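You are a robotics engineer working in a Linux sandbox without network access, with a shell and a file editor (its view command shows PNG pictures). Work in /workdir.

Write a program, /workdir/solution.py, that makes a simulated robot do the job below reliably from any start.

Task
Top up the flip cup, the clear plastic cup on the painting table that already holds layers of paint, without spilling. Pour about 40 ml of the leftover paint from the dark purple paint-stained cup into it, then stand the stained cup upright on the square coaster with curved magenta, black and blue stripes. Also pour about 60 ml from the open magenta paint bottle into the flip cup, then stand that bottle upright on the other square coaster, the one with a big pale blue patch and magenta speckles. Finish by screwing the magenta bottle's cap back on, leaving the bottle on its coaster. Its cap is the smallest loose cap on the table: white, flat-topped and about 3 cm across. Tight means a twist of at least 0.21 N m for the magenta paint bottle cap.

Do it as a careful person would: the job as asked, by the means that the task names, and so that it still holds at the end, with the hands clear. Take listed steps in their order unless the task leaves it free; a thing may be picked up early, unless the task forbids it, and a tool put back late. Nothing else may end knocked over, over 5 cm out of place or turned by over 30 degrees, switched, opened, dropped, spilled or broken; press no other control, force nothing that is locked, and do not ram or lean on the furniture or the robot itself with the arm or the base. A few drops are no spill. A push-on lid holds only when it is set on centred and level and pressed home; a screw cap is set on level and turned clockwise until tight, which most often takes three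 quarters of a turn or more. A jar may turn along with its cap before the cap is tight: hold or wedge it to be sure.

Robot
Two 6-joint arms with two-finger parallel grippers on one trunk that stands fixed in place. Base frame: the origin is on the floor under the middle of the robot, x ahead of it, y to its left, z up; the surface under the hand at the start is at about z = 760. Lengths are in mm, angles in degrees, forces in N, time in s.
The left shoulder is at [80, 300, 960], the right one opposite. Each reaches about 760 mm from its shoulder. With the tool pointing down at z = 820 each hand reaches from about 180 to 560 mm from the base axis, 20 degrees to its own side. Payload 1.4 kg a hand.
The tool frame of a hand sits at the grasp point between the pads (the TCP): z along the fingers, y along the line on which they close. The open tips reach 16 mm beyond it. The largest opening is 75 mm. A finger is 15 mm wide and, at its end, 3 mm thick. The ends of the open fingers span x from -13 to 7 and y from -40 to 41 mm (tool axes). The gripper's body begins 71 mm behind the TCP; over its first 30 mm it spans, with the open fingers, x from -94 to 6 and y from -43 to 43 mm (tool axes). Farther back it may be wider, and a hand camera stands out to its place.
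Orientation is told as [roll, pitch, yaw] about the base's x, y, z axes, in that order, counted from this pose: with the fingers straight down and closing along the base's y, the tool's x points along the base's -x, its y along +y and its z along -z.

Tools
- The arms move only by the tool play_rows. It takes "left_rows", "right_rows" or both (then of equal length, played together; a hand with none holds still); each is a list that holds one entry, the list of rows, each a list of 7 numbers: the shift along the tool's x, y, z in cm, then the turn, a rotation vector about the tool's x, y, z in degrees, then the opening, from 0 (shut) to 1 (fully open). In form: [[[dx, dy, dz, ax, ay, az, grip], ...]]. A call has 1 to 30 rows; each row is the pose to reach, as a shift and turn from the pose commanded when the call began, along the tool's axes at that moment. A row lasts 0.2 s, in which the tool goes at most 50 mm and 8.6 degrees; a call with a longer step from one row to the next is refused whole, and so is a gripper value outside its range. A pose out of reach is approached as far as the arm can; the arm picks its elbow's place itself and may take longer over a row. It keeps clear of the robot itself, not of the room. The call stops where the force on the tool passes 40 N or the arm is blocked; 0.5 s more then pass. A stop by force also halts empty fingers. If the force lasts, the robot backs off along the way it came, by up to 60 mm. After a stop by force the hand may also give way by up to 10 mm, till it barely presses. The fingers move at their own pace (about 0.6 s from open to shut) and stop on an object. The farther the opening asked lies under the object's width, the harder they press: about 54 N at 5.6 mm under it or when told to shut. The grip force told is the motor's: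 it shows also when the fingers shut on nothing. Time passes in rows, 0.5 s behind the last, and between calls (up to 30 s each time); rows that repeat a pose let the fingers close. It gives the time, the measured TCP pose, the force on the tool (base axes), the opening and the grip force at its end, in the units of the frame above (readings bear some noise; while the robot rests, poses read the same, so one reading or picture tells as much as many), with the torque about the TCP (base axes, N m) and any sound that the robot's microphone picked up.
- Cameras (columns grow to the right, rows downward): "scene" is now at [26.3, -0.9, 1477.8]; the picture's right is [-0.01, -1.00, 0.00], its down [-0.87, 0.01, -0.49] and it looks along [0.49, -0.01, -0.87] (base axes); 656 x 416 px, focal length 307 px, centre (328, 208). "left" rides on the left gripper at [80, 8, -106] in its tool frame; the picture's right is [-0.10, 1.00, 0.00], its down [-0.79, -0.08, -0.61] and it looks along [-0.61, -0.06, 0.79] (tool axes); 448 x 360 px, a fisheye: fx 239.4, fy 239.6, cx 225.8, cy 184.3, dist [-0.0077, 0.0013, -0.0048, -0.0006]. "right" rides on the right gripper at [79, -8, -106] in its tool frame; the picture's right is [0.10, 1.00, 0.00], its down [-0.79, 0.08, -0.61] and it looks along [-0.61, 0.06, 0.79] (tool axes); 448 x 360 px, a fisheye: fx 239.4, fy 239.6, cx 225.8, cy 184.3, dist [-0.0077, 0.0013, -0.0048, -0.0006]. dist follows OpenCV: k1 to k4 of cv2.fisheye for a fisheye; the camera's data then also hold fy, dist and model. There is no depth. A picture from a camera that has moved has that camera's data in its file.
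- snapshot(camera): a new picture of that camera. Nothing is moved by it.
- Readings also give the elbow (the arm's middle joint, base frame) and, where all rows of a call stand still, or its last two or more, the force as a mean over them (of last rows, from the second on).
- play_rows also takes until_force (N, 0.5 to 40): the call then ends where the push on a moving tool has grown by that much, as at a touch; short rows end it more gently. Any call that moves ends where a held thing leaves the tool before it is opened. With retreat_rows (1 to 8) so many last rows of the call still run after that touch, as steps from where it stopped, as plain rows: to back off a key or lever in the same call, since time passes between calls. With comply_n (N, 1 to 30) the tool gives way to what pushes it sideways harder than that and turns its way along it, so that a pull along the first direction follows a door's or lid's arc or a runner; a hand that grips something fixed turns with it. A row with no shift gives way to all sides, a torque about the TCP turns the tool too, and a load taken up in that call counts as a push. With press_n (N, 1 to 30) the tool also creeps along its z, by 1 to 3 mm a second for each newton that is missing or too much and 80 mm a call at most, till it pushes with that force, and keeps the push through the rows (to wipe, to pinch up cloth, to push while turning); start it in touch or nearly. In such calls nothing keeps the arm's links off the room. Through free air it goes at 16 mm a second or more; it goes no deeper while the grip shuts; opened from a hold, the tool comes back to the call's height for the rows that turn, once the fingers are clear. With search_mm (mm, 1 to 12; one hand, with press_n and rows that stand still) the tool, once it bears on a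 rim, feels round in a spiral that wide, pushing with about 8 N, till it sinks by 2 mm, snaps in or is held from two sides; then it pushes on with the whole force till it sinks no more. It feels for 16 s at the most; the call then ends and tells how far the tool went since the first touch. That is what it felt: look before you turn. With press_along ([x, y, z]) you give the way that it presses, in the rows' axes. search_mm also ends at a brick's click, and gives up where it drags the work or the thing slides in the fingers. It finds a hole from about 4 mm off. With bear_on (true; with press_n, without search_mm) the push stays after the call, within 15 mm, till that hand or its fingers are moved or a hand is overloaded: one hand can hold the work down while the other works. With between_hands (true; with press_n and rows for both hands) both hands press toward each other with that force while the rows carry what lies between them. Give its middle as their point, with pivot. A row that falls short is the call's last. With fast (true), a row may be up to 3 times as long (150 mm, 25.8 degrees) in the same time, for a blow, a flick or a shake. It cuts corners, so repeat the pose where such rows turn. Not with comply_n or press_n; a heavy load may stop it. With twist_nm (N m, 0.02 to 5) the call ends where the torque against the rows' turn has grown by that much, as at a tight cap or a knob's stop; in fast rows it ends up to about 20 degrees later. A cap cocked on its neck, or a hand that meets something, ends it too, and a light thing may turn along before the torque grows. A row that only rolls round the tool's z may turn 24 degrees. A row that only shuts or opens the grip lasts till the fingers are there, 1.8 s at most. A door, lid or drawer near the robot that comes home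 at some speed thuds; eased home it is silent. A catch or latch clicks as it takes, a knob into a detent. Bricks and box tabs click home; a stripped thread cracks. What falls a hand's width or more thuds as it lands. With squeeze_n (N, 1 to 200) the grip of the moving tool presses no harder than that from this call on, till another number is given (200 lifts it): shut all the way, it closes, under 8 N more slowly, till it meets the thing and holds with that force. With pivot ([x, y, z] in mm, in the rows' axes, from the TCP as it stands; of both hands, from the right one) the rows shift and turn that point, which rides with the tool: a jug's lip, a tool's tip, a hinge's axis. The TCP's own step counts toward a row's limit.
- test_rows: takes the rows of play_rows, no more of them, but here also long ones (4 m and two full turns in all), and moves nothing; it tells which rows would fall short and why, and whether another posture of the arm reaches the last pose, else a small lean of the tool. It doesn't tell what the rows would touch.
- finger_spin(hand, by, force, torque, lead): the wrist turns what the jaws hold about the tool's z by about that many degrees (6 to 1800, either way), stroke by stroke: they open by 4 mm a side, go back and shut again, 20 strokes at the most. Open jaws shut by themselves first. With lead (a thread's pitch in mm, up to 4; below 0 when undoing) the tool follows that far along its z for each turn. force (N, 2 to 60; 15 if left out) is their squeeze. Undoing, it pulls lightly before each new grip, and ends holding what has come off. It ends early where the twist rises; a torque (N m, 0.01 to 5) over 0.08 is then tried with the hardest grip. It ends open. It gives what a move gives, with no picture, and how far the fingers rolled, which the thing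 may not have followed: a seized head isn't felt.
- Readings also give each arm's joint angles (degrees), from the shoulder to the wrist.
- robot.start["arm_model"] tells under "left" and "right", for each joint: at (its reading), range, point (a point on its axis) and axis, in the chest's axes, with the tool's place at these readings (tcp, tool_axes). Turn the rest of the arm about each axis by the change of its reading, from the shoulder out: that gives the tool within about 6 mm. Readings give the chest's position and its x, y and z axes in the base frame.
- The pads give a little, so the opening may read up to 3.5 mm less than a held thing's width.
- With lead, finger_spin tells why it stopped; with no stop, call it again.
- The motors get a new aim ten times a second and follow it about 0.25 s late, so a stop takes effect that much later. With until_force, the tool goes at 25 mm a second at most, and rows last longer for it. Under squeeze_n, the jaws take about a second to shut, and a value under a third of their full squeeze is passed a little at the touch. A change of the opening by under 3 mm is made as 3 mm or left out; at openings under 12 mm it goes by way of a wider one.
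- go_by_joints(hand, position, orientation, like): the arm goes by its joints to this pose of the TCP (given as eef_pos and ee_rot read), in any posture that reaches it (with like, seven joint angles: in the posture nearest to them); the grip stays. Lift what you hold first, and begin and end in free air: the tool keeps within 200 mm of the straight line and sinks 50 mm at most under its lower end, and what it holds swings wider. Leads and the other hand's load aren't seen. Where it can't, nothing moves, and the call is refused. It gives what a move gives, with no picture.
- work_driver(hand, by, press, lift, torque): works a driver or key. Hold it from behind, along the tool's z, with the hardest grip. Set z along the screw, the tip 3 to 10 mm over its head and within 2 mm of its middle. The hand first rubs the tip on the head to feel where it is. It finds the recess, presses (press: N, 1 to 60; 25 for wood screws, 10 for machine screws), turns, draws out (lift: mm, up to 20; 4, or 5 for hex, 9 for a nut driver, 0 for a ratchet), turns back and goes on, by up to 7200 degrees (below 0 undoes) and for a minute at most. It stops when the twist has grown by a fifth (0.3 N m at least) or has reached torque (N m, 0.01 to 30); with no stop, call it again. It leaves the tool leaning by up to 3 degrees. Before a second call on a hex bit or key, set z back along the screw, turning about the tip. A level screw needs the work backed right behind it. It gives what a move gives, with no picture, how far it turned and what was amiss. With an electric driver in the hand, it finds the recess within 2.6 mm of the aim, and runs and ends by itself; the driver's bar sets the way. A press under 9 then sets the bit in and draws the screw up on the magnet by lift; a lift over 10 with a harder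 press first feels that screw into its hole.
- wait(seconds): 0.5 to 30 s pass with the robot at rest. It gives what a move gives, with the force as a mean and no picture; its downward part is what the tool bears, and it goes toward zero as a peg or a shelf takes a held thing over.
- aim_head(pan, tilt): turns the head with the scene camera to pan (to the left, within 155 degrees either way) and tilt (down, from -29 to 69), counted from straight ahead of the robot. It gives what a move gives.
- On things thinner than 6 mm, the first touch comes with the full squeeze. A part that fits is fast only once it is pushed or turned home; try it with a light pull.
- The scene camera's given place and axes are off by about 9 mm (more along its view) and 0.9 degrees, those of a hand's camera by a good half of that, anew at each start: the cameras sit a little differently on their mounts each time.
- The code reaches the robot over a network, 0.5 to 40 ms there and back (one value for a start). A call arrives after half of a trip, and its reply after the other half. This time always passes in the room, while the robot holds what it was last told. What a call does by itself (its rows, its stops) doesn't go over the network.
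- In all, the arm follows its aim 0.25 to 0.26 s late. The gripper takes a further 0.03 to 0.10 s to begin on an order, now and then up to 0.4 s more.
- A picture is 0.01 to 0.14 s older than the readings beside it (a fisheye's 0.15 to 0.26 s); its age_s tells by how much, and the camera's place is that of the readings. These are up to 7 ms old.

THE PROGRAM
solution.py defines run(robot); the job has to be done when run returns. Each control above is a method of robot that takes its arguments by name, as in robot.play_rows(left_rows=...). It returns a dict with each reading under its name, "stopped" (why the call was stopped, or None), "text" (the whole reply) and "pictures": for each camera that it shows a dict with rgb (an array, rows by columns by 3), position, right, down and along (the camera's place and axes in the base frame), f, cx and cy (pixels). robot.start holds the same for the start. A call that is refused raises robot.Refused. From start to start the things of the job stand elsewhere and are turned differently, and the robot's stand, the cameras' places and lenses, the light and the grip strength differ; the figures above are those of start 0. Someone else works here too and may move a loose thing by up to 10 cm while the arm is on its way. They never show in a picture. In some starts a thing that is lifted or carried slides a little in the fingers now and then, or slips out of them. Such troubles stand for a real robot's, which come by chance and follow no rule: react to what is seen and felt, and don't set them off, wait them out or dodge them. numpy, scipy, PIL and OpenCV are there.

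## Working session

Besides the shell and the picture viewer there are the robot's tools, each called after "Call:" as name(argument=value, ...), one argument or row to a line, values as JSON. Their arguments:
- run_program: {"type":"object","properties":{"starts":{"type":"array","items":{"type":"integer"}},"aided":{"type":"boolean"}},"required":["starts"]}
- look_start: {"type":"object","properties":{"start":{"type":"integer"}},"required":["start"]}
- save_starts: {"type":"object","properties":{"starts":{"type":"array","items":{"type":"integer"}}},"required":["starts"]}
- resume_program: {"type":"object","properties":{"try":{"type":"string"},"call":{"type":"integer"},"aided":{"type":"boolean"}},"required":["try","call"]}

Start 0 reads:
time_s: 0.0
left_eef_pos: [397.5, 301.8, 885.8]
left_ee_rot: [0.4, -0.1, -0.2]
left_wrist_force: [-0.1, 0.8, -0.2]
left_ft_torque: [0.0, -0.01, -0.02]
left_gripper_width: 74.9
left_grip_force: 0.0
left_joint angles: [0.0, 26.7, 0.0, 93.1, 60.0, 90.4, -0.3]
left_elbow: [199.0, 299.9, 1196.0]
right_eef_pos: [398.0, -300.0, 884.4]
right_ee_rot: [-0.5, -0.2, 0.6]
right_wrist_force: [0.0, -0.4, 0.5]
right_ft_torque: [-0.01, -0.02, -0.01]
right_gripper_width: 74.9
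right_grip_force: 0.1
right_joint angles: [0.3, 26.8, 0.0, 93.3, 59.8, 90.5, -0.3]
right_elbow: [199.0, -299.0, 1195.9]
chest position: [0.1, -0.1, 960.1]
chest axes: [[1.0, 0.0, 0.0], [0.0, 1.0, 0.0], [0.0, 0.0, 1.0]]
head pan, tilt: [-0.8, 60.5]
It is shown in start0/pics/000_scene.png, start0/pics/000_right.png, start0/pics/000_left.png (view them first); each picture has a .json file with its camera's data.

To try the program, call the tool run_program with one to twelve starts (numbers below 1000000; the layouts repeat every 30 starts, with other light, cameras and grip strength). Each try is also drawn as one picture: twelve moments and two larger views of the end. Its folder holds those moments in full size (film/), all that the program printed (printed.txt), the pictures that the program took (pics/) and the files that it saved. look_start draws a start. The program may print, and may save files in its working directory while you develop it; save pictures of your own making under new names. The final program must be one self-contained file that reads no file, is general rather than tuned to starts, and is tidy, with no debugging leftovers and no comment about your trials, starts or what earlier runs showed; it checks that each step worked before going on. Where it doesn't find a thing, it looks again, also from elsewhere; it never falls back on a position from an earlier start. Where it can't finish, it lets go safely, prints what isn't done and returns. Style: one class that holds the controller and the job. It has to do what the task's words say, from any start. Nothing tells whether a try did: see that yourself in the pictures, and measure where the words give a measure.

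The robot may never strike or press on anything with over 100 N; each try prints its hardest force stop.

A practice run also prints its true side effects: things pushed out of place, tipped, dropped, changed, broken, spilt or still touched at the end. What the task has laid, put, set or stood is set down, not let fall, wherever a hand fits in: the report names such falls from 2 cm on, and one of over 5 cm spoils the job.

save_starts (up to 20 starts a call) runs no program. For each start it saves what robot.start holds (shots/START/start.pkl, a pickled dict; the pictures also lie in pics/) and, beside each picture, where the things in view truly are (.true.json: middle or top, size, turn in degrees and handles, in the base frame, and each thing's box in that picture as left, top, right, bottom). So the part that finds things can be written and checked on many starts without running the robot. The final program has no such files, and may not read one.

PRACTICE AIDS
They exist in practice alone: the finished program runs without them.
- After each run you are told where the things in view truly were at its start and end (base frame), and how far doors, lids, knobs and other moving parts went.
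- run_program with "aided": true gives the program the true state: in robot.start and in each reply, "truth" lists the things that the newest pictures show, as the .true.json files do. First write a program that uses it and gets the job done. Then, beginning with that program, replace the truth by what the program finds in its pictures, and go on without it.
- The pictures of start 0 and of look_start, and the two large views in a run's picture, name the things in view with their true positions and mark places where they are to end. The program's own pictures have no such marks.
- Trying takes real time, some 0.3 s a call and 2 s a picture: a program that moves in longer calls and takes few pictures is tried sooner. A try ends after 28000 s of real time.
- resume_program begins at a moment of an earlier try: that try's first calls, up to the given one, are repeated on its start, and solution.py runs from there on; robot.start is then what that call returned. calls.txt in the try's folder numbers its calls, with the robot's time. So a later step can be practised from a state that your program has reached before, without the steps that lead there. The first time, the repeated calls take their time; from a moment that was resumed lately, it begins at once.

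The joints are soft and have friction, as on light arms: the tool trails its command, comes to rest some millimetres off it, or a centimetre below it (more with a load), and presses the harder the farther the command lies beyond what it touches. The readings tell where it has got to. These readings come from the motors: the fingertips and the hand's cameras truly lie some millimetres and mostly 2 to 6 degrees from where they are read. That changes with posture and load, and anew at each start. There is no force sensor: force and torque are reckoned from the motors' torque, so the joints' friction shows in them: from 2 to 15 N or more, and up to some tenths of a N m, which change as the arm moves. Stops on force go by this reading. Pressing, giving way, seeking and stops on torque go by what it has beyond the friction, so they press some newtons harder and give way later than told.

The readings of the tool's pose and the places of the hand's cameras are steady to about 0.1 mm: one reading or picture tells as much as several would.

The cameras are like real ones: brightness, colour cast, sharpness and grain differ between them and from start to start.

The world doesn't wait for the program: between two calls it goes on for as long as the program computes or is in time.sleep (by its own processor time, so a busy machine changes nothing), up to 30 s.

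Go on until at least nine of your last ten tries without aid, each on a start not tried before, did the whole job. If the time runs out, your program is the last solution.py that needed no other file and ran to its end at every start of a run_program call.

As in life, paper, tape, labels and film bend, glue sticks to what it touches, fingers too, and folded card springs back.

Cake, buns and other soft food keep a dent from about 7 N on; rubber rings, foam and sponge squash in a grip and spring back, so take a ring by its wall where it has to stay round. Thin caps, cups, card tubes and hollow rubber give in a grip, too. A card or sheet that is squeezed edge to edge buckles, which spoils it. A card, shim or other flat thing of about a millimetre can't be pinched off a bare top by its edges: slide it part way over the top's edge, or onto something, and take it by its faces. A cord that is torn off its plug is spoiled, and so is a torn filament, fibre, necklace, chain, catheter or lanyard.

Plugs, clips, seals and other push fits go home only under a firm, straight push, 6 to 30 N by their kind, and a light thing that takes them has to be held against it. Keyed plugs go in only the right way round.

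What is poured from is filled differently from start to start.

```bash
cd /workdir; ls -laR . | head -60; cat start0/pics/*.json; nproc; free -g; python3 -c "import numpy, scipy, cv2, PIL; print(numpy.__version__, scipy.__version__, cv2.__version__, PIL.__version__)"; python3 --version; pip list 2>/dev/null
```

```text
.:
total 16
drwxr-xr-x  4 agent agent 4096 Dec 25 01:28 .
drwxr-xr-x 22 root  root  4096 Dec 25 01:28 ..
drwxr-xr-x  2 agent agent 4096 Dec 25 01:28 pics
drwxr-xr-x  3 agent agent 4096 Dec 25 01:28 start0

./pics:
total 8
drwxr-xr-x 2 agent agent 4096 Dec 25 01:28 .
drwxr-xr-x 4 agent agent 4096 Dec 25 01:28 ..

./start0:
total 12
drwxr-xr-x 3 agent agent 4096 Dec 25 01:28 .
drwxr-xr-x 4 agent agent 4096 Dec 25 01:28 ..
drwxr-xr-x 2 agent agent 4096 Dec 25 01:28 pics

./start0/pics:
total 1032
drwxr-xr-x 2 agent agent   4096 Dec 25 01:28 .
drwxr-xr-x 3 agent agent   4096 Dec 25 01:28 ..
-rw-r--r-- 1 agent agent    274 Jan  1  1970 000_left.json
-rw-r--r-- 1 agent agent 287879 Jan  1  1970 000_left.png
-rw-r--r-- 1 agent agent    274 Jan  1  1970 000_right.json
-rw-r--r-- 1 agent agent 290060 Jan  1  1970 000_right.png
-rw-r--r-- 1 agent agent    195 Jan  1  1970 000_scene.json
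-rw-r--r-- 1 agent agent 453419 Jan  1  1970 000_scene.png
{"position": [318.7, 309.3, 991.7], "right": [0.1021, 0.9948, 0.0069], "down": [0.7856, -0.0848, 0.6129], "along": [0.6102, -0.0573, -0.7902], "f": 239.4, "cx": 225.8, "cy": 184.3, "fy": 239.6, "dist": [-0.0077, 0.0013, -0.0048, -0.0006], "model": "fisheye", "age_s": 0.198}{"position": [317.3, -307.2, 991.2], "right": [-0.1068, 0.9942, -0.0094], "down": [0.7851, 0.0902, 0.6128], "along": [0.6101, 0.0581, -0.7902], "f": 239.4, "cx": 225.8, "cy": 184.3, "fy": 239.6, "dist": [-0.0077, 0.0013, -0.0048, -0.0006], "model": "fisheye", "age_s": 0.23}{"position": [26.3, -0.9, 1477.8], "right": [-0.0137, -0.9999, 0.0], "down": [-0.8704, 0.0119, -0.4922], "along": [0.4922, -0.0067, -0.8705], "f": 307.1, "cx": 328.0, "cy": 208.0, "age_s": 0.023}2
               total        used        free      shared  buff/cache   available
Mem:               3           0           3           0           0           3
Swap:              0           0           0
2.3.5 1.16.1 4.12.0 12.3.0
Python 3.13.15
```

View /workdir/start0/pics/000_scene.png

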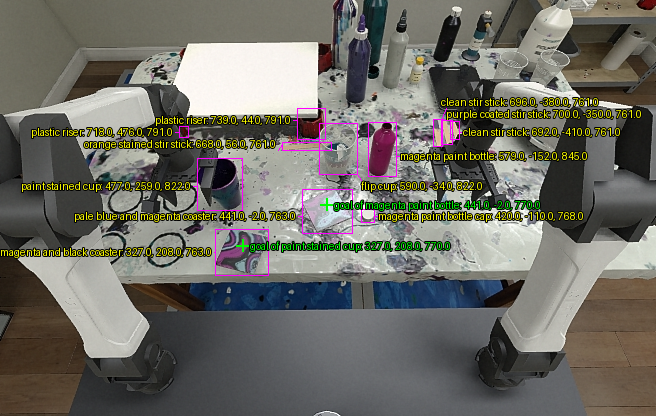

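View /workdir/start0/pics/000_right.png

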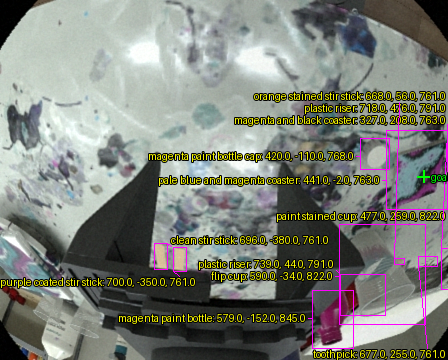

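View /workdir/start0/pics/000_left.png

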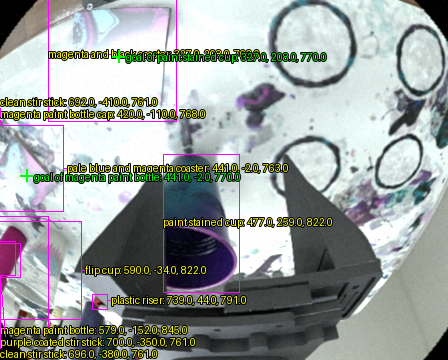

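Call:
save_starts(
  starts=[0,1,2,3,4,5,6,7,8,9,10,11,12,13,14,15,16,17,18,19],
)

```text
shots/0: start.pkl, pics/000_scene.true.json, pics/000_right.true.json, pics/000_left.true.json
shots/1: start.pkl, pics/000_scene.true.json, pics/000_right.true.json, pics/000_left.true.json
shots/2: start.pkl, pics/000_scene.true.json, pics/000_right.true.json, pics/000_left.true.json
shots/3: start.pkl, pics/000_scene.true.json, pics/000_right.true.json, pics/000_left.true.json
shots/4: start.pkl, pics/000_scene.true.json, pics/000_right.true.json, pics/000_left.true.json
shots/5: start.pkl, pics/000_scene.true.json, pics/000_right.true.json, pics/000_left.true.json
shots/6: start.pkl, pics/000_scene.true.json, pics/000_right.true.json, pics/000_left.true.json
shots/7: start.pkl, pics/000_scene.true.json, pics/000_right.true.json, pics/000_left.true.json
shots/8: start.pkl, pics/000_scene.true.json, pics/000_right.true.json, pics/000_left.true.json
shots/9: start.pkl, pics/000_scene.true.json, pics/000_right.true.json, pics/000_left.true.json
shots/10: start.pkl, pics/000_scene.true.json, pics/000_right.true.json, pics/000_left.true.json
shots/11: start.pkl, pics/000_scene.true.json, pics/000_right.true.json, pics/000_left.true.json
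shots/12: start.pkl, pics/000_scene.true.json, pics/000_right.true.json, pics/000_left.true.json
shots/13: start.pkl, pics/000_scene.true.json, pics/000_right.true.json, pics/000_left.true.json
shots/14: start.pkl, pics/000_scene.true.json, pics/000_right.true.json, pics/000_left.true.json
shots/15: start.pkl, pics/000_scene.true.json, pics/000_right.true.json, pics/000_left.true.json
shots/16: start.pkl, pics/000_scene.true.json, pics/000_right.true.json, pics/000_left.true.json
shots/17: start.pkl, pics/000_scene.true.json, pics/000_right.true.json, pics/000_left.true.json
shots/18: start.pkl, pics/000_scene.true.json, pics/000_right.true.json, pics/000_left.true.json
shots/19: start.pkl, pics/000_scene.true.json, pics/000_right.true.json, pics/000_left.true.json
```

```bash
cd /workdir; ls -R shots/0; cat shots/0/pics/000_scene.true.json; python3 -c "
import pickle
d=pickle.load(open('shots/0/start.pkl','rb'))
for k,v in d.items():
    if k=='pictures':
        for c,p in v.items(): print(c,{a:(b.shape if hasattr(b,'shape') else b) for a,b in p.items()})
    else: print(k,':',v)
"
```

```text
shots/0:
pics
start.pkl

shots/0/pics:
000_left.json
000_left.png
000_left.true.json
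000_right.json
000_right.png
000_right.true.json
000_scene.json
000_scene.png
000_scene.true.json
{"time_s": 0.0, "things": [{"name": "paint stained cup", "centre": [477.0, 259.0, 822.0], "size": [92.0, 89.0, 124.0], "yaw": 174.0, "tilt": 0, "foot_top_z": [760.0, 884.0], "box": [197, 158, 242, 210]}, {"name": "flip cup", "centre": [590.0, -34.0, 822.0], "size": [92.0, 89.0, 124.0], "yaw": -175.0, "tilt": 0, "foot_top_z": [760.0, 884.0], "box": [319, 123, 357, 174]}, {"name": "magenta and black coaster", "centre": [327.0, 208.0, 763.0], "size": [100.0, 100.0, 7.0], "yaw": 76.0, "tilt": 0, "foot_top_z": [760.0, 767.0], "box": [215, 229, 268, 275]}, {"name": "magenta paint bottle", "centre": [579.0, -152.0, 845.0], "size": [58.0, 58.0, 170.0], "yaw": 139.0, "tilt": 0, "foot_top_z": [760.0, 930.0], "box": [368, 122, 396, 176]}, {"name": "pale blue and magenta coaster", "centre": [441.0, -2.0, 763.0], "size": [100.0, 100.0, 7.0], "yaw": -65.0, "tilt": 0, "foot_top_z": [760.0, 767.0], "box": [302, 189, 352, 233]}, {"name": "magenta paint bottle cap", "centre": [420.0, -110.0, 768.0], "size": [32.0, 31.0, 17.0], "yaw": -90.0, "tilt": 0, "foot_top_z": [760.0, 777.0], "box": [361, 209, 374, 222]}, {"name": "toothpick", "centre": [677.0, 255.0, 761.0], "size": [70.0, 2.0, 2.0], "yaw": -66.0, "tilt": 0, "foot_top_z": [760.0, 762.0]}, {"name": "purple coated stir stick", "centre": [700.0, -350.0, 761.0], "size": [150.0, 17.0, 2.0], "yaw": -4.0, "tilt": 0, "foot_top_z": [760.0, 762.0], "box": [433, 119, 442, 146]}, {"name": "clean stir stick", "centre": [696.0, -380.0, 761.0], "size": [150.0, 17.0, 2.0], "yaw": -1.0, "tilt": 0, "foot_top_z": [760.0, 762.0], "box": [441, 120, 452, 144]}, {"name": "clean stir stick", "centre": [692.0, -410.0, 761.0], "size": [150.0, 17.0, 2.0], "yaw":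 2.0, "tilt": 0, "foot_top_z": [760.0, 762.0], "box": [450, 121, 459, 139]}, {"name": "plastic riser", "centre": [718.0, 476.0, 791.0], "size": [84.0, 84.0, 62.0], "yaw": -90.0, "tilt": 0, "foot_top_z": [760.0, 822.0], "box": [179, 126, 188, 137]}, {"name": "orange stained stir stick", "centre": [668.0, 56.0, 761.0], "size": [150.0, 17.0, 2.0], "yaw": -85.0, "tilt": 0, "foot_top_z": [760.0, 762.0], "box": [282, 142, 331, 150]}, {"name": "plastic riser", "centre": [739.0, 44.0, 791.0], "size": [84.0, 84.0, 62.0], "yaw": -90.0, "tilt": 0, "foot_top_z": [760.0, 822.0], "box": [297, 108, 325, 139]}]}stopped : None
text : time_s: 0.0
left_eef_pos: [397.5, 301.8, 885.8]
left_ee_rot: [0.4, -0.1, -0.2]
left_wrist_force: [-0.1, 0.8, -0.2]
left_ft_torque: [0.0, -0.01, -0.02]
left_gripper_width: 74.9
left_grip_force: 0.0
left_joint angles: [0.0, 26.7, 0.0, 93.1, 60.0, 90.4, -0.3]
left_elbow: [199.0, 299.9, 1196.0]
right_eef_pos: [398.0, -300.0, 884.4]
right_ee_rot: [-0.5, -0.2, 0.6]
right_wrist_force: [0.0, -0.4, 0.5]
right_ft_torque: [-0.01, -0.02, -0.01]
right_gripper_width: 74.9
right_grip_force: 0.1
right_joint angles: [0.3, 26.8, 0.0, 93.3, 59.8, 90.5, -0.3]
right_elbow: [199.0, -299.0, 1195.9]
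chest position: [0.1, -0.1, 960.1]
chest axes: [[1.0, 0.0, 0.0], [0.0, 1.0, 0.0], [0.0, 0.0, 1.0]]
head pan, tilt: [-0.8, 60.5]
time_s : 0.0
left_eef_pos : [397.5, 301.8, 885.8]
left_ee_rot : [0.4, -0.1, -0.2]
left_wrist_force : [-0.1, 0.8, -0.2]
left_ft_torque : [0.0, -0.01, -0.02]
left_gripper_width : 74.9
left_grip_force : 0.0
left_joint angles : [0.0, 26.7, 0.0, 93.1, 60.0, 90.4, -0.3]
left_elbow : [199.0, 299.9, 1196.0]
right_eef_pos : [398.0, -300.0, 884.4]
right_ee_rot : [-0.5, -0.2, 0.6]
right_wrist_force : [0.0, -0.4, 0.5]
right_ft_torque : [-0.01, -0.02, -0.01]
right_gripper_width : 74.9
right_grip_force : 0.1
right_joint angles : [0.3, 26.8, 0.0, 93.3, 59.8, 90.5, -0.3]
right_elbow : [199.0, -299.0, 1195.9]
chest position : [0.1, -0.1, 960.1]
chest axes : [[1.0, 0.0, 0.0], [0.0, 1.0, 0.0], [0.0, 0.0, 1.0]]
head pan, tilt : [-0.8, 60.5]
scene {'position': (3,), 'right': (3,), 'down': (3,), 'along': (3,), 'f': 307.1, 'cx': 328.0, 'cy': 208.0, 'age_s': 0.023, 'rgb': (416, 656, 3)}
right {'position': (3,), 'right': (3,), 'down': (3,), 'along': (3,), 'f': 239.4, 'cx': 225.8, 'cy': 184.3, 'fy': 239.6, 'dist': (4,), 'model': 'fisheye', 'age_s': 0.23, 'rgb': (360, 448, 3)}
left {'position': (3,), 'right': (3,), 'down': (3,), 'along': (3,), 'f': 239.4, 'cx': 225.8, 'cy': 184.3, 'fy': 239.6, 'dist': (4,), 'model': 'fisheye', 'age_s': 0.198, 'rgb': (360, 448, 3)}
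arm_model : {'left': {'at': [-0.04, 26.69, 0.0, 93.13, 60.04, 90.45, -0.29], 'range': [[-148.0, 173.0], [-88.0, 118.0], [0.0, 0.0], [2.0, 175.0], [-88.0, 88.0], [2.0, 178.0], [-118.0, 118.0]], 'point': [[60.0, 300.0, -40.9], [80.0, 300.0, 0.0], [80.0, 300.0, 0.0], [198.6, 300.1, 235.9], [441.0, 300.2, 166.1], [480.7, 300.3, 92.2], [441.3, 300.5, 56.8]], 'axis': [[0.0, 0.0, -1.0], [-0.0007, 1.0, 0.0], [0.0, 0.0, 0.0], [-0.0007, 1.0, 0.0], [-0.0007, 1.0, 0.0], [1.0, 0.0007, 0.0026], [-0.0026, -0.0078, 1.0]], 'slides': [False, False, False, False, False, False, False], 'tcp': [397.6, 301.8, -74.3], 'tool_axes': [[-1.0, 0.0043, -0.0025], [0.0043, 1.0, 0.0078], [0.0026, 0.0078, -1.0]]}, 'right': {'at': [0.28, 26.81, 0.0, 93.26, 59.77, 90.47, -0.28], 'range': [[-148.0, 173.0], [-88.0, 118.0], [0.0, 0.0], [2.0, 175.0], [-88.0, 88.0], [2.0, 178.0], [-118.0, 118.0]], 'point': [[60.0, -300.0, -40.9], [80.0, -299.9, 0.0], [80.0, -299.9, 0.0], [199.1, -299.3, 235.6], [441.2, -298.1, 164.8], [480.9, -298.0, 90.9], [441.5, -298.5, 55.5]], 'axis': [[0.0, 0.0, 1.0], [-0.0048, 1.0, 0.0], [0.0, 0.0, 0.0], [-0.0048, 1.0, 0.0], [-0.0048, 1.0, 0.0], [-1.0, -0.0048, -0.0029], [0.0029, -0.0082, -1.0]], 'slides': [False, False, False, False, False, False, False], 'tcp': [397.8, -300.0, -75.6], 'tool_axes': [[-1.0, -0.0097, -0.0028], [-0.0097, 0.9999, -0.0083], [0.0029, -0.0082, -1.0]]}}
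```

```bash
cd /workdir; mkdir -p dev view; cat > dev/ov.py <<'E'
import pickle, json, numpy as np, cv2
names={'paint stained cup':'cup','flip cup':'flip','magenta and black coaster':'c1','magenta paint bottle':'bot','pale blue and magenta coaster':'c2','magenta paint bottle cap':'cap'}
import os
ims=[]
for s in sorted(int(x) for x in os.listdir('shots')):
    d=pickle.load(open(f'shots/{s}/start.pkl','rb'))
    T={}
    for c in ['scene','left','right']:
        for t in json.load(open(f'shots/{s}/pics/000_{c}.true.json'))['things']:
            T.setdefault(t['name'],t)
    print(s,' '.join(f"{v}:{T[k]['centre'][0]:.0f},{T[k]['centre'][1]:.0f},{T[k]['foot_top_z'][0]:.0f}({T[k]['size'][0]:.0f},{T[k]['size'][2]:.0f})" if k in T else v+':--' for k,v in names.items()), d['pictures']['scene']['f'], d['head pan, tilt'], np.round(d['left_eef_pos']))
    ims.append(d['pictures']['scene']['rgb'][:,:,::-1])
for k in range(0,len(ims),6):
    g=ims[k:k+6]
    while len(g)<6: g.append(g[0]*0)
    cv2.imwrite(f'view/ov{k//6}.png',np.vstack([np.hstack(g[i:i+2]) for i in (0,2,4)]))
E
python3 dev/ov.py
```

```text
0 cup:477,259,760(92,124) flip:590,-34,760(92,124) c1:327,208,760(100,7) bot:579,-152,760(58,170) c2:441,-2,760(100,7) cap:420,-110,760(32,17) 307.1 [-0.8, 60.5] [398. 302. 886.]
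1 cup:497,160,760(92,124) flip:594,-3,760(92,124) c1:322,189,760(100,7) bot:533,-242,760(58,170) c2:420,-17,760(100,7) cap:420,-160,760(32,17) 323.3 [10.1, 52.2] [397. 300. 885.]
2 cup:469,148,760(92,124) flip:529,-70,760(92,124) c1:315,115,760(100,7) bot:440,-270,760(58,170) c2:369,-34,760(100,7) cap:370,-210,760(32,17) 250.6 [2.7, 68.1] [397. 300. 885.]
3 cup:469,228,760(92,124) flip:538,-46,760(92,124) c1:318,225,760(100,7) bot:441,-169,760(58,170) c2:357,-48,760(100,7) cap:370,-160,760(32,17) 334.7 [-5.6, 55.1] [397. 298. 885.]
4 cup:565,228,760(92,124) flip:634,45,760(92,124) c1:403,173,760(100,7) bot:624,-224,760(58,170) c2:434,15,760(100,7) cap:470,-160,760(32,17) 258.0 [-14.4, 58.2] [393. 301. 890.]
5 cup:435,146,760(92,124) flip:520,-47,760(92,124) c1:277,155,760(100,7) bot:448,-177,760(58,170) c2:330,-38,760(100,7) cap:370,-160,760(32,17) 289.8 [13.9, 54.3] [397. 303. 885.]
6 cup:528,149,760(92,124) flip:585,-68,760(92,124) c1:390,151,760(100,7) bot:634,-193,760(58,170) c2:442,-26,760(100,7) cap:420,-210,760(32,17) 269.1 [-13.8, 60.6] [397. 302. 886.]
7 cup:505,165,760(92,124) flip:587,-106,760(92,124) c1:324,38,760(100,7) bot:519,-247,760(58,170) c2:458,-78,760(100,7) cap:420,-210,760(32,17) 309.8 [11.7, 55.9] [397. 300. 885.]
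8 cup:530,185,760(92,124) flip:561,-50,760(92,124) c1:385,105,760(100,7) bot:647,-307,760(58,170) c2:424,-112,760(100,7) cap:420,-210,760(32,17) 311.0 [-8.7, 52.3] [393. 300. 891.]
9 cup:552,165,760(92,124) flip:612,-30,760(92,124) c1:397,152,760(100,7) bot:717,-156,760(58,170) c2:473,-62,760(100,7) cap:470,-160,760(32,17) 314.0 [-0.5, 47.2] [398. 301. 885.]
10 cup:476,271,760(92,124) flip:524,-35,760(92,124) c1:269,188,760(100,7) bot:511,-195,760(58,170) c2:362,-9,760(100,7) cap:370,-160,760(32,17) 253.8 [-3.6, 55.3] [397. 297. 886.]
11 cup:480,222,760(92,124) flip:573,-11,760(92,124) c1:341,134,760(100,7) bot:599,-252,760(58,170) c2:429,-110,760(100,7) cap:420,-210,760(32,17) 329.3 [5.7, 54.0] [398. 300. 885.]
12 cup:572,243,760(92,124) flip:615,7,760(92,124) c1:409,185,760(100,7) bot:714,-138,760(58,170) c2:445,-23,760(100,7) cap:470,-160,760(32,17) 306.9 [1.9, 49.6] [396. 302. 885.]
13 cup:418,214,760(92,124) flip:486,-107,760(92,124) c1:299,134,760(100,7) bot:583,-254,760(58,170) c2:380,-30,760(100,7) cap:370,-160,760(32,17) 334.4 [11.2, 60.4] [307. 300. 885.]
14 cup:492,154,760(92,124) flip:522,-23,760(92,124) c1:338,24,760(100,7) bot:568,-212,760(58,170) c2:392,-115,760(100,7) cap:420,-210,760(32,17) 302.8 [-7.1, 62.5] [397. 302. 885.]
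15 cup:480,335,760(92,124) flip:482,65,760(92,124) c1:317,309,760(100,7) bot:445,-157,760(58,170) c2:338,41,760(100,7) cap:370,-110,760(32,17) 261.6 [24.6, 66.0] [319. 548. 889.]
16 cup:459,246,760(92,124) flip:546,118,760(92,124) c1:315,233,760(100,7) bot:525,-139,760(58,170) c2:352,37,760(100,7) cap:370,-110,760(32,17) 316.2 [-2.5, 54.7] [398. 300. 894.]
17 cup:554,131,760(92,124) flip:589,-14,760(92,124) c1:396,219,760(100,7) bot:610,-197,760(58,170) c2:422,-35,760(100,7) cap:470,-160,760(32,17) 339.8 [-2.5, 52.7] [398. 301. 886.]
18 cup:455,152,760(92,124) flip:456,33,760(92,124) c1:294,151,760(100,7) bot:547,-213,760(58,170) c2:330,-108,760(100,7) cap:370,-210,760(32,17) 272.6 [8.4, 60.9] [398. 301. 885.]
19 cup:457,268,760(92,124) flip:538,-13,760(92,124) c1:334,128,760(100,7) bot:543,-177,760(58,170) c2:361,-36,760(100,7) cap:370,-160,760(32,17) 250.3 [5.9, 61.5] [308. 301. 886.]
```

View /workdir/view/ov0.png

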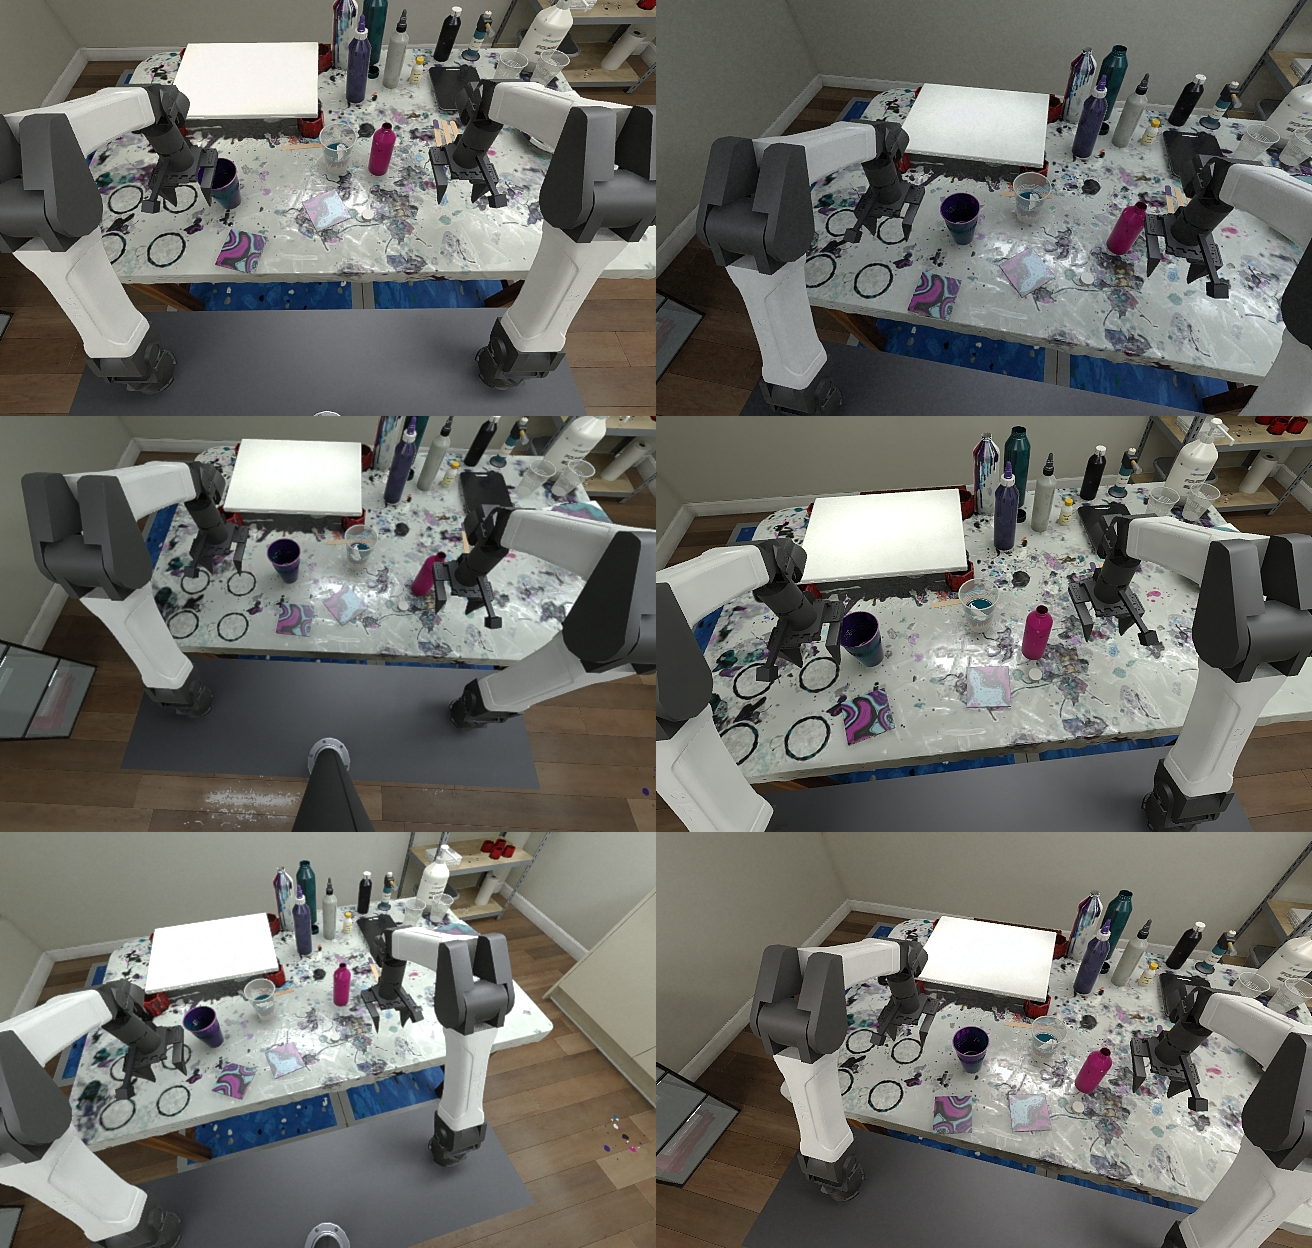

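```bash
cd /workdir; python3 -c "
import pickle,cv2,numpy as np
d=pickle.load(open('shots/3/start.pkl','rb'))
im=d['pictures']['scene']['rgb'][:,:,::-1]
cv2.imwrite('view/a.png',cv2.resize(im[140:340,170:450],None,fx=5,fy=5,interpolation=cv2.INTER_CUBIC))
ims=[]
for s in (0,2,3):
    d=pickle.load(open(f'shots/{s}/start.pkl','rb'))
    ims.append(np.hstack([d['pictures'][c]['rgb'][::-1,::-1,::-1] for c in ('left','right')]))
cv2.imwrite('view/b.png',cv2.resize(np.vstack(ims),None,fx=1.3,fy=1.3,interpolation=cv2.INTER_CUBIC))
"
```

```text
(no output)
```

View /workdir/view/a.png

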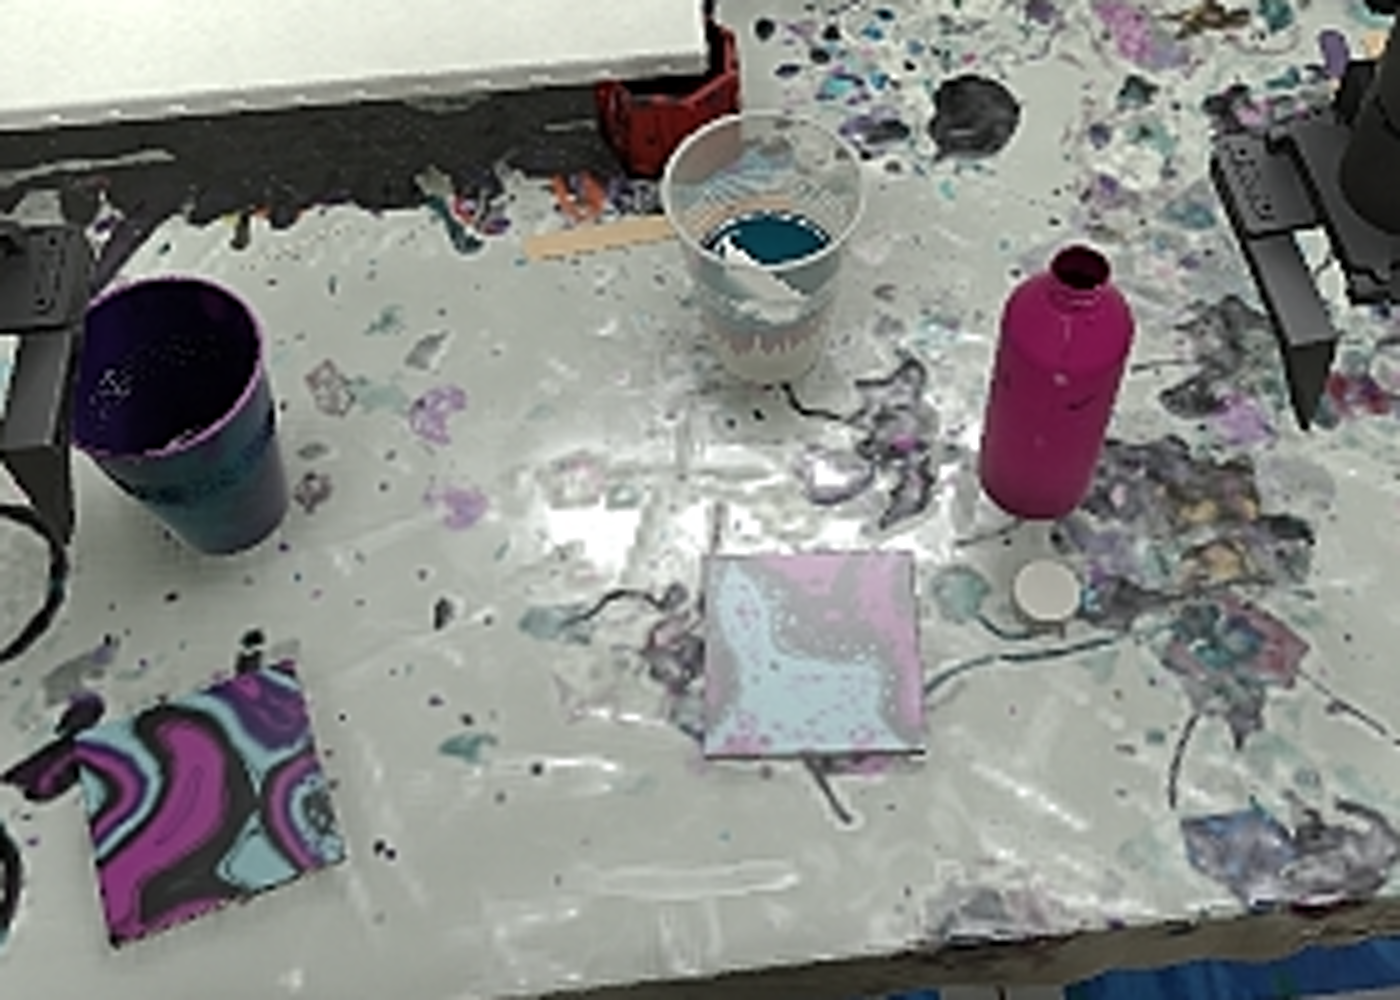

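View /workdir/view/b.png

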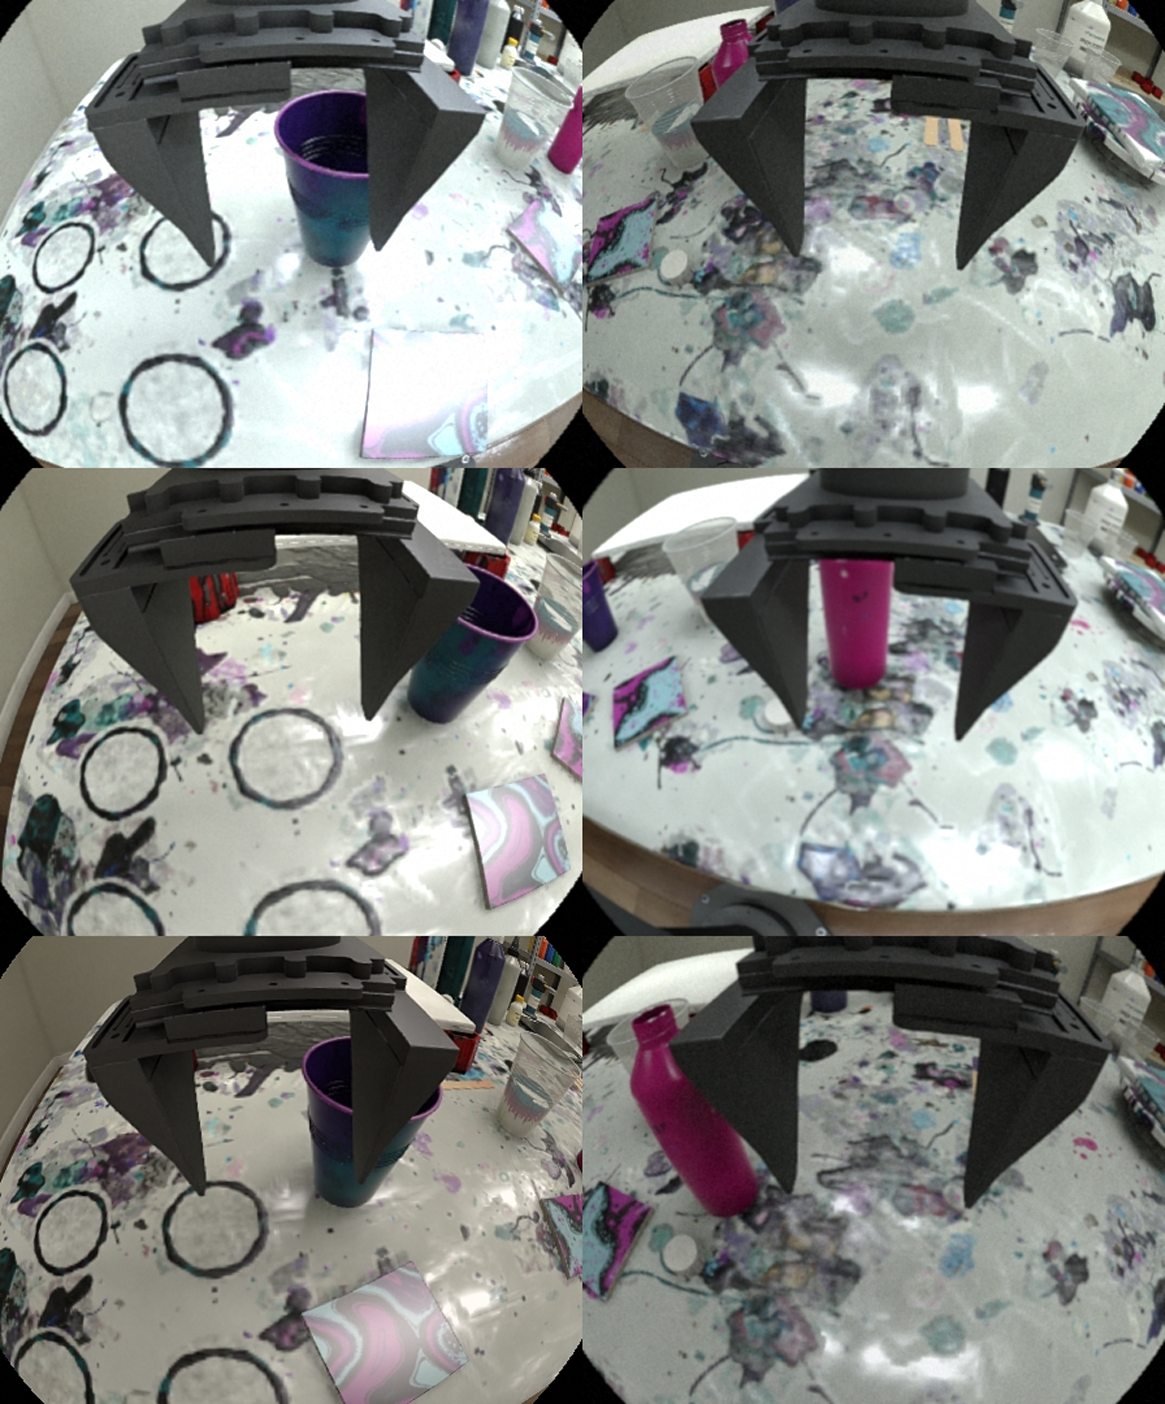

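```bash
cd /workdir; cat > dev/kin.py <<'E'
import numpy as np
from scipy.spatial.transform import Rotation as Rot
R0=np.diag([-1.,1,-1])
def rv(v): return Rot.from_rotvec(np.asarray(v,float),degrees=True).as_matrix()
def rvec(R): return Rot.from_matrix(R).as_rotvec(degrees=True)
def from_rpy(a): return Rot.from_euler('xyz',a,degrees=True).as_matrix()@R0
def to_rpy(R): return Rot.from_matrix(R@R0).as_euler('xyz',degrees=True)
def unit(v): v=np.asarray(v,float); return v/np.linalg.norm(v)
def fk_model(m,q,chest=np.array([0,0,960.])):
    R=np.eye(3); t=np.zeros(3)
    for i in range(7):
        a=np.array(m['axis'][i]); p=np.array(m['point'][i])
        if not a.any(): continue
        Ri=rv(unit(a)*(q[i]-m['at'][i]))
        t=t+R@(p-Ri@p); R=R@Ri
    return R@np.array(m['tcp'])+t+chest, R@np.array(m['tool_axes']).T
L1,L2,L3=264.0,252.25,73.9
WR=np.array([-44.0,0,-166.5])
RANGE=np.array([[-148,173],[-88,118],[0,0],[2,175],[-88,88],[2,178],[-118,118.]])
def ik(side,p,R):
    s=1 if side=='left' else -1
    W=p+R@WR-np.array([60,300*s,960.])
    az=np.arctan2(W[1],W[0]); r=np.hypot(W[0],W[1])-20
    c,n=np.cos(az),np.sin(az)
    Rl=np.array([[c,n,0],[-n,c,0],[0,0,1]])@R
    z=Rl[:,2]
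    yaw=np.arcsin(np.clip(z[1],-1,1)); pit=np.arctan2(-z[2],z[0])
    d=np.array([np.cos(pit),0,-np.sin(pit)]); x0=np.array([-np.sin(pit),0,-np.cos(pit)])
    y0=np.cross(z,x0)
    roll=np.arctan2(Rl[:,0]@y0,Rl[:,0]@x0)
    a,b=r-L3*d[0],W[2]-L3*d[2]
    D=np.hypot(a,b)
    ce=(D*D-L1*L1-L2*L2)/(2*L1*L2)
    e=np.arccos(np.clip(ce,-1,1))
    up=np.arctan2(b,a)+np.arctan2(L2*np.sin(e),L1+L2*np.cos(e))
    dg=np.degrees
    q=np.array([-s*dg(az),90-dg(up),0,dg(e)+13.75,dg(pit)+dg(up-e)-13.75,90+s*dg(yaw),-s*dg(roll)])
    m=np.minimum(q-RANGE[:,0],RANGE[:,1]-q); m[2]=99
    return q,min(m.min(),(L1+L2-D)/2)
if __name__=='__main__':
    import pickle
    d=pickle.load(open('shots/0/start.pkl','rb'))
    rng=np.random.default_rng(0)
    for side in('left','right'):
        m=d['arm_model'][side]
        for k in range(4):
            q=np.array(m['at'])+rng.uniform(-40,40,7)*[1,1,0,1,.5,1,2]
            p,R=fk_model(m,q)
            print(np.round(q,1),np.round(ik(side,p,R)[0]-q,2))
        print(np.round(from_rpy(d[side+'_ee_rot'])-np.array(m['tool_axes']).T,3))
E
python3 dev/kin.py
```

```text
[ 10.9   8.3   0.   54.5  72.6 123.5  16.8] [ 0.02 -0.    0.   -0.02  0.02  0.01  0.02]
[ 18.3  30.2   0.  118.4  40.1 119.  -74.9] [ 0.01  0.01  0.   -0.05  0.04 -0.    0.02]
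[ 18.3   0.7   0.   96.4  52.   84.3 -75.8] [-0.01  0.01  0.   -0.06  0.04 -0.01 -0.  ]
[-30.1  40.3   0.  102.4  55.4 130.2  76.6] [ 0.03 -0.01  0.   -0.    0.03 -0.01  0.04]
[[ 0.    -0.001 -0.001]
 [-0.001 -0.    -0.001]
 [ 0.001 -0.001  0.   ]]
[ 15.1  38.8   0.   84.4  45.2 108.2   3.8] [ 0.   -0.03  0.    0.01  0.02  0.    0.01]
[-14.9  25.7   0.  128.   54.1  96.2 -28.8] [-0.02 -0.02  0.   -0.03  0.05  0.01 -0.01]
[  7.8  13.8   0.  124.5  48.9 100.3 -66.8] [-0.02 -0.02  0.   -0.03  0.04  0.   -0.02]
[ 26.9  49.8   0.  123.4  42.1  77.4 -56.2] [-0.04 -0.02  0.   -0.02  0.04  0.02 -0.03]
[[ 0.    -0.001  0.001]
 [-0.001  0.    -0.   ]
 [-0.001 -0.     0.   ]]
```

```bash
cd /workdir; cat > dev/base.py <<'E'
import pickle, time, json
class Base:
    def __init__(s,robot):
        s.r=robot; s.last=robot.start; s.log=[]; s.n=0
        s.cmd={h:s.pose(h) for h in('left','right')}
        s.grip={'left':1.,'right':1.}
        s.T={t['name']:t for t in robot.start.get('truth',[])}
    def pose(s,h): return np.array(s.last[h+'_eef_pos'],float),from_rpy(s.last[h+'_ee_rot'])
    def take(s,rep):
        s.last={**s.last,**rep}
        for t in rep.get('truth',[]) or []: s.T[t['name']]=t
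        return rep
    def rows(s,h,path,grip=None,step=30.,turn=6.):
        p0,R0_=s.cmd[h]; out=[]; pa,Ra=p0,R0_
        g=s.grip[h] if grip is None else grip
        for pb,Rb in path:
            w=rvec(Ra.T@Rb); n=max(1,int(np.ceil(max(np.linalg.norm(pb-pa)/step,np.linalg.norm(w)/turn))))
            for k in range(1,n+1): out.append((pa+(pb-pa)*k/n,Ra@rv(w*k/n)))
            pa,Ra=pb,Rb
        return out,g
    def move(s,h,p,R,grip=None,step=30.,turn=6.,hold=0,**kw):
        ps,g=s.rows(h,[(np.array(p,float),R)],grip,step,turn); s.grip[h]=g
        ps+=[ps[-1]]*hold
        for i in range(0,len(ps),30):
            p0,R0_=s.cmd[h]
            rows=[[*(R0_.T@(a-p0)/10),*rvec(R0_.T@B),g] for a,B in ps[i:i+30]]
            rep=s.take(s.r.play_rows(**{h+'_rows':[[[float(x) for x in r] for r in rows]]},**kw))
            s.cmd[h]=ps[i:i+30][-1]
            if rep['stopped']:
                print('STOP',rep['stopped']); s.cmd[h]=s.pose(h); break
        s.show(h)
        return rep
    def show(s,h,tag=''):
        a,B=s.pose(h); p,R=s.cmd[h]
        print(tag,h,'t',s.last['time_s'],'cmd',np.round(p,1),'err',np.round(a-p,1),np.round(rvec(B@R.T),1),'F',s.last[h+'_wrist_force'],s.last[h+'_ft_torque'],'w',s.last[h+'_gripper_width'],s.last[h+'_grip_force'])
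    def joints(s,h,p,R):
        q,m=ik(h,np.array(p,float),R)
        rep=s.take(s.r.go_by_joints(hand=h,position=[float(x) for x in p],orientation=[float(x) for x in to_rpy(R)],like=[float(x) for x in q]))
        s.cmd[h]=(np.array(p,float),R); s.show(h,'J'); return rep
    def snap(s,c,tag=''):
        rep=s.take(s.r.snapshot(camera=c)); pic=rep['pictures'][c]
        pickle.dump({'pic':pic,'cam':c,'read':{k:v for k,v in s.last.items() if k not in('pictures','arm_model','truth')},'T':dict(s.T),'tag':tag},open(f'v{s.n:03d}_{c}_{tag}.pkl','wb')); s.n+=1
        return pic
def frame(az,pitch,roll=0):
    return rv([0,0,az])@rv([0,pitch-90,0])@R0@rv([0,0,roll])
def look(h,target,dist,az,elev,off=18):
    R=frame(az,elev+off)
    d=rv([0,0,az])@np.array([np.cos(np.radians(elev)),0,-np.sin(np.radians(elev))])
    c=np.array(target,float)-dist*d
    return c-R@np.array([80,8 if h=='left' else -8,-106.]),R
E
cat > dev/e1.py <<'E'
def run(robot):
    b=Base(robot)
    print(type(robot.start['truth']),robot.start['truth'][0])
    C=lambda n:np.array(b.T[n]['centre'])
    cup,flip,bot,cap=C('paint stained cup'),C('flip cup'),C('magenta paint bottle'),C('magenta paint bottle cap')
    r=b.move('left',[380,310,1000],frame(0,80)); print(r['text']); print(r.keys(), list(r.get('pictures',{})))
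    b.move('right',[380,-310,1000],frame(0,80))
    b.snap('scene','up')
    r=b.take(robot.aim_head(pan=0,tilt=50)); print(r['text'],list(r.get('pictures',{})))
    b.snap('scene','up')
    def views(h,t,L,tag):
        for dist,az,el in L:
            p,R=look(h,t,dist,az,el)
            q,m=ik(h,p,R)
            print(tag,dist,az,el,np.round(p),np.round(q),round(m))
            if m<2: continue
            b.move(h,p,R); time.sleep(.3); b.snap(h,tag)
    views('left',cup,[(300,0,60),(280,0,40),(250,-10,25),(300,0,55)],'cup')
    views('left',flip,[(330,-40,50),(260,-40,45),(240,-40,30),(330,-40,50)],'flip')
    b.snap('scene','l')
    b.move('left',[380,310,1000],frame(0,80))
    views('right',bot,[(340,15,55),(300,15,35),(270,15,20),(340,15,55)],'bot')
    views('right',cap,[(300,25,65),(200,25,70)],'cap')
    b.snap('scene','r')
    b.move('right',[380,-250,1000],frame(0,80))
    b.move('right',[380,-100,1020],frame(40,10))
    p,R=look('left',[340,-130,1030],300,-70,10); print(ik('left',p,R))
    b.move('left',p,R); time.sleep(.3); b.snap('left','grip'); b.snap('scene','grip')
    b.move('right',[380,-100,1020],frame(40,10,80)); b.snap('left','grip'); b.snap('scene','grip')
    b.move('right',[380,-100,1020],frame(40,10,0),grip=0,hold=3); b.snap('left','grip'); b.snap('right','shut')
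E
cat dev/kin.py | sed '/^if __name__/,$d' > dev/_k.py; cat dev/_k.py dev/base.py dev/e1.py > solution.py
```

```text
(no output)
```

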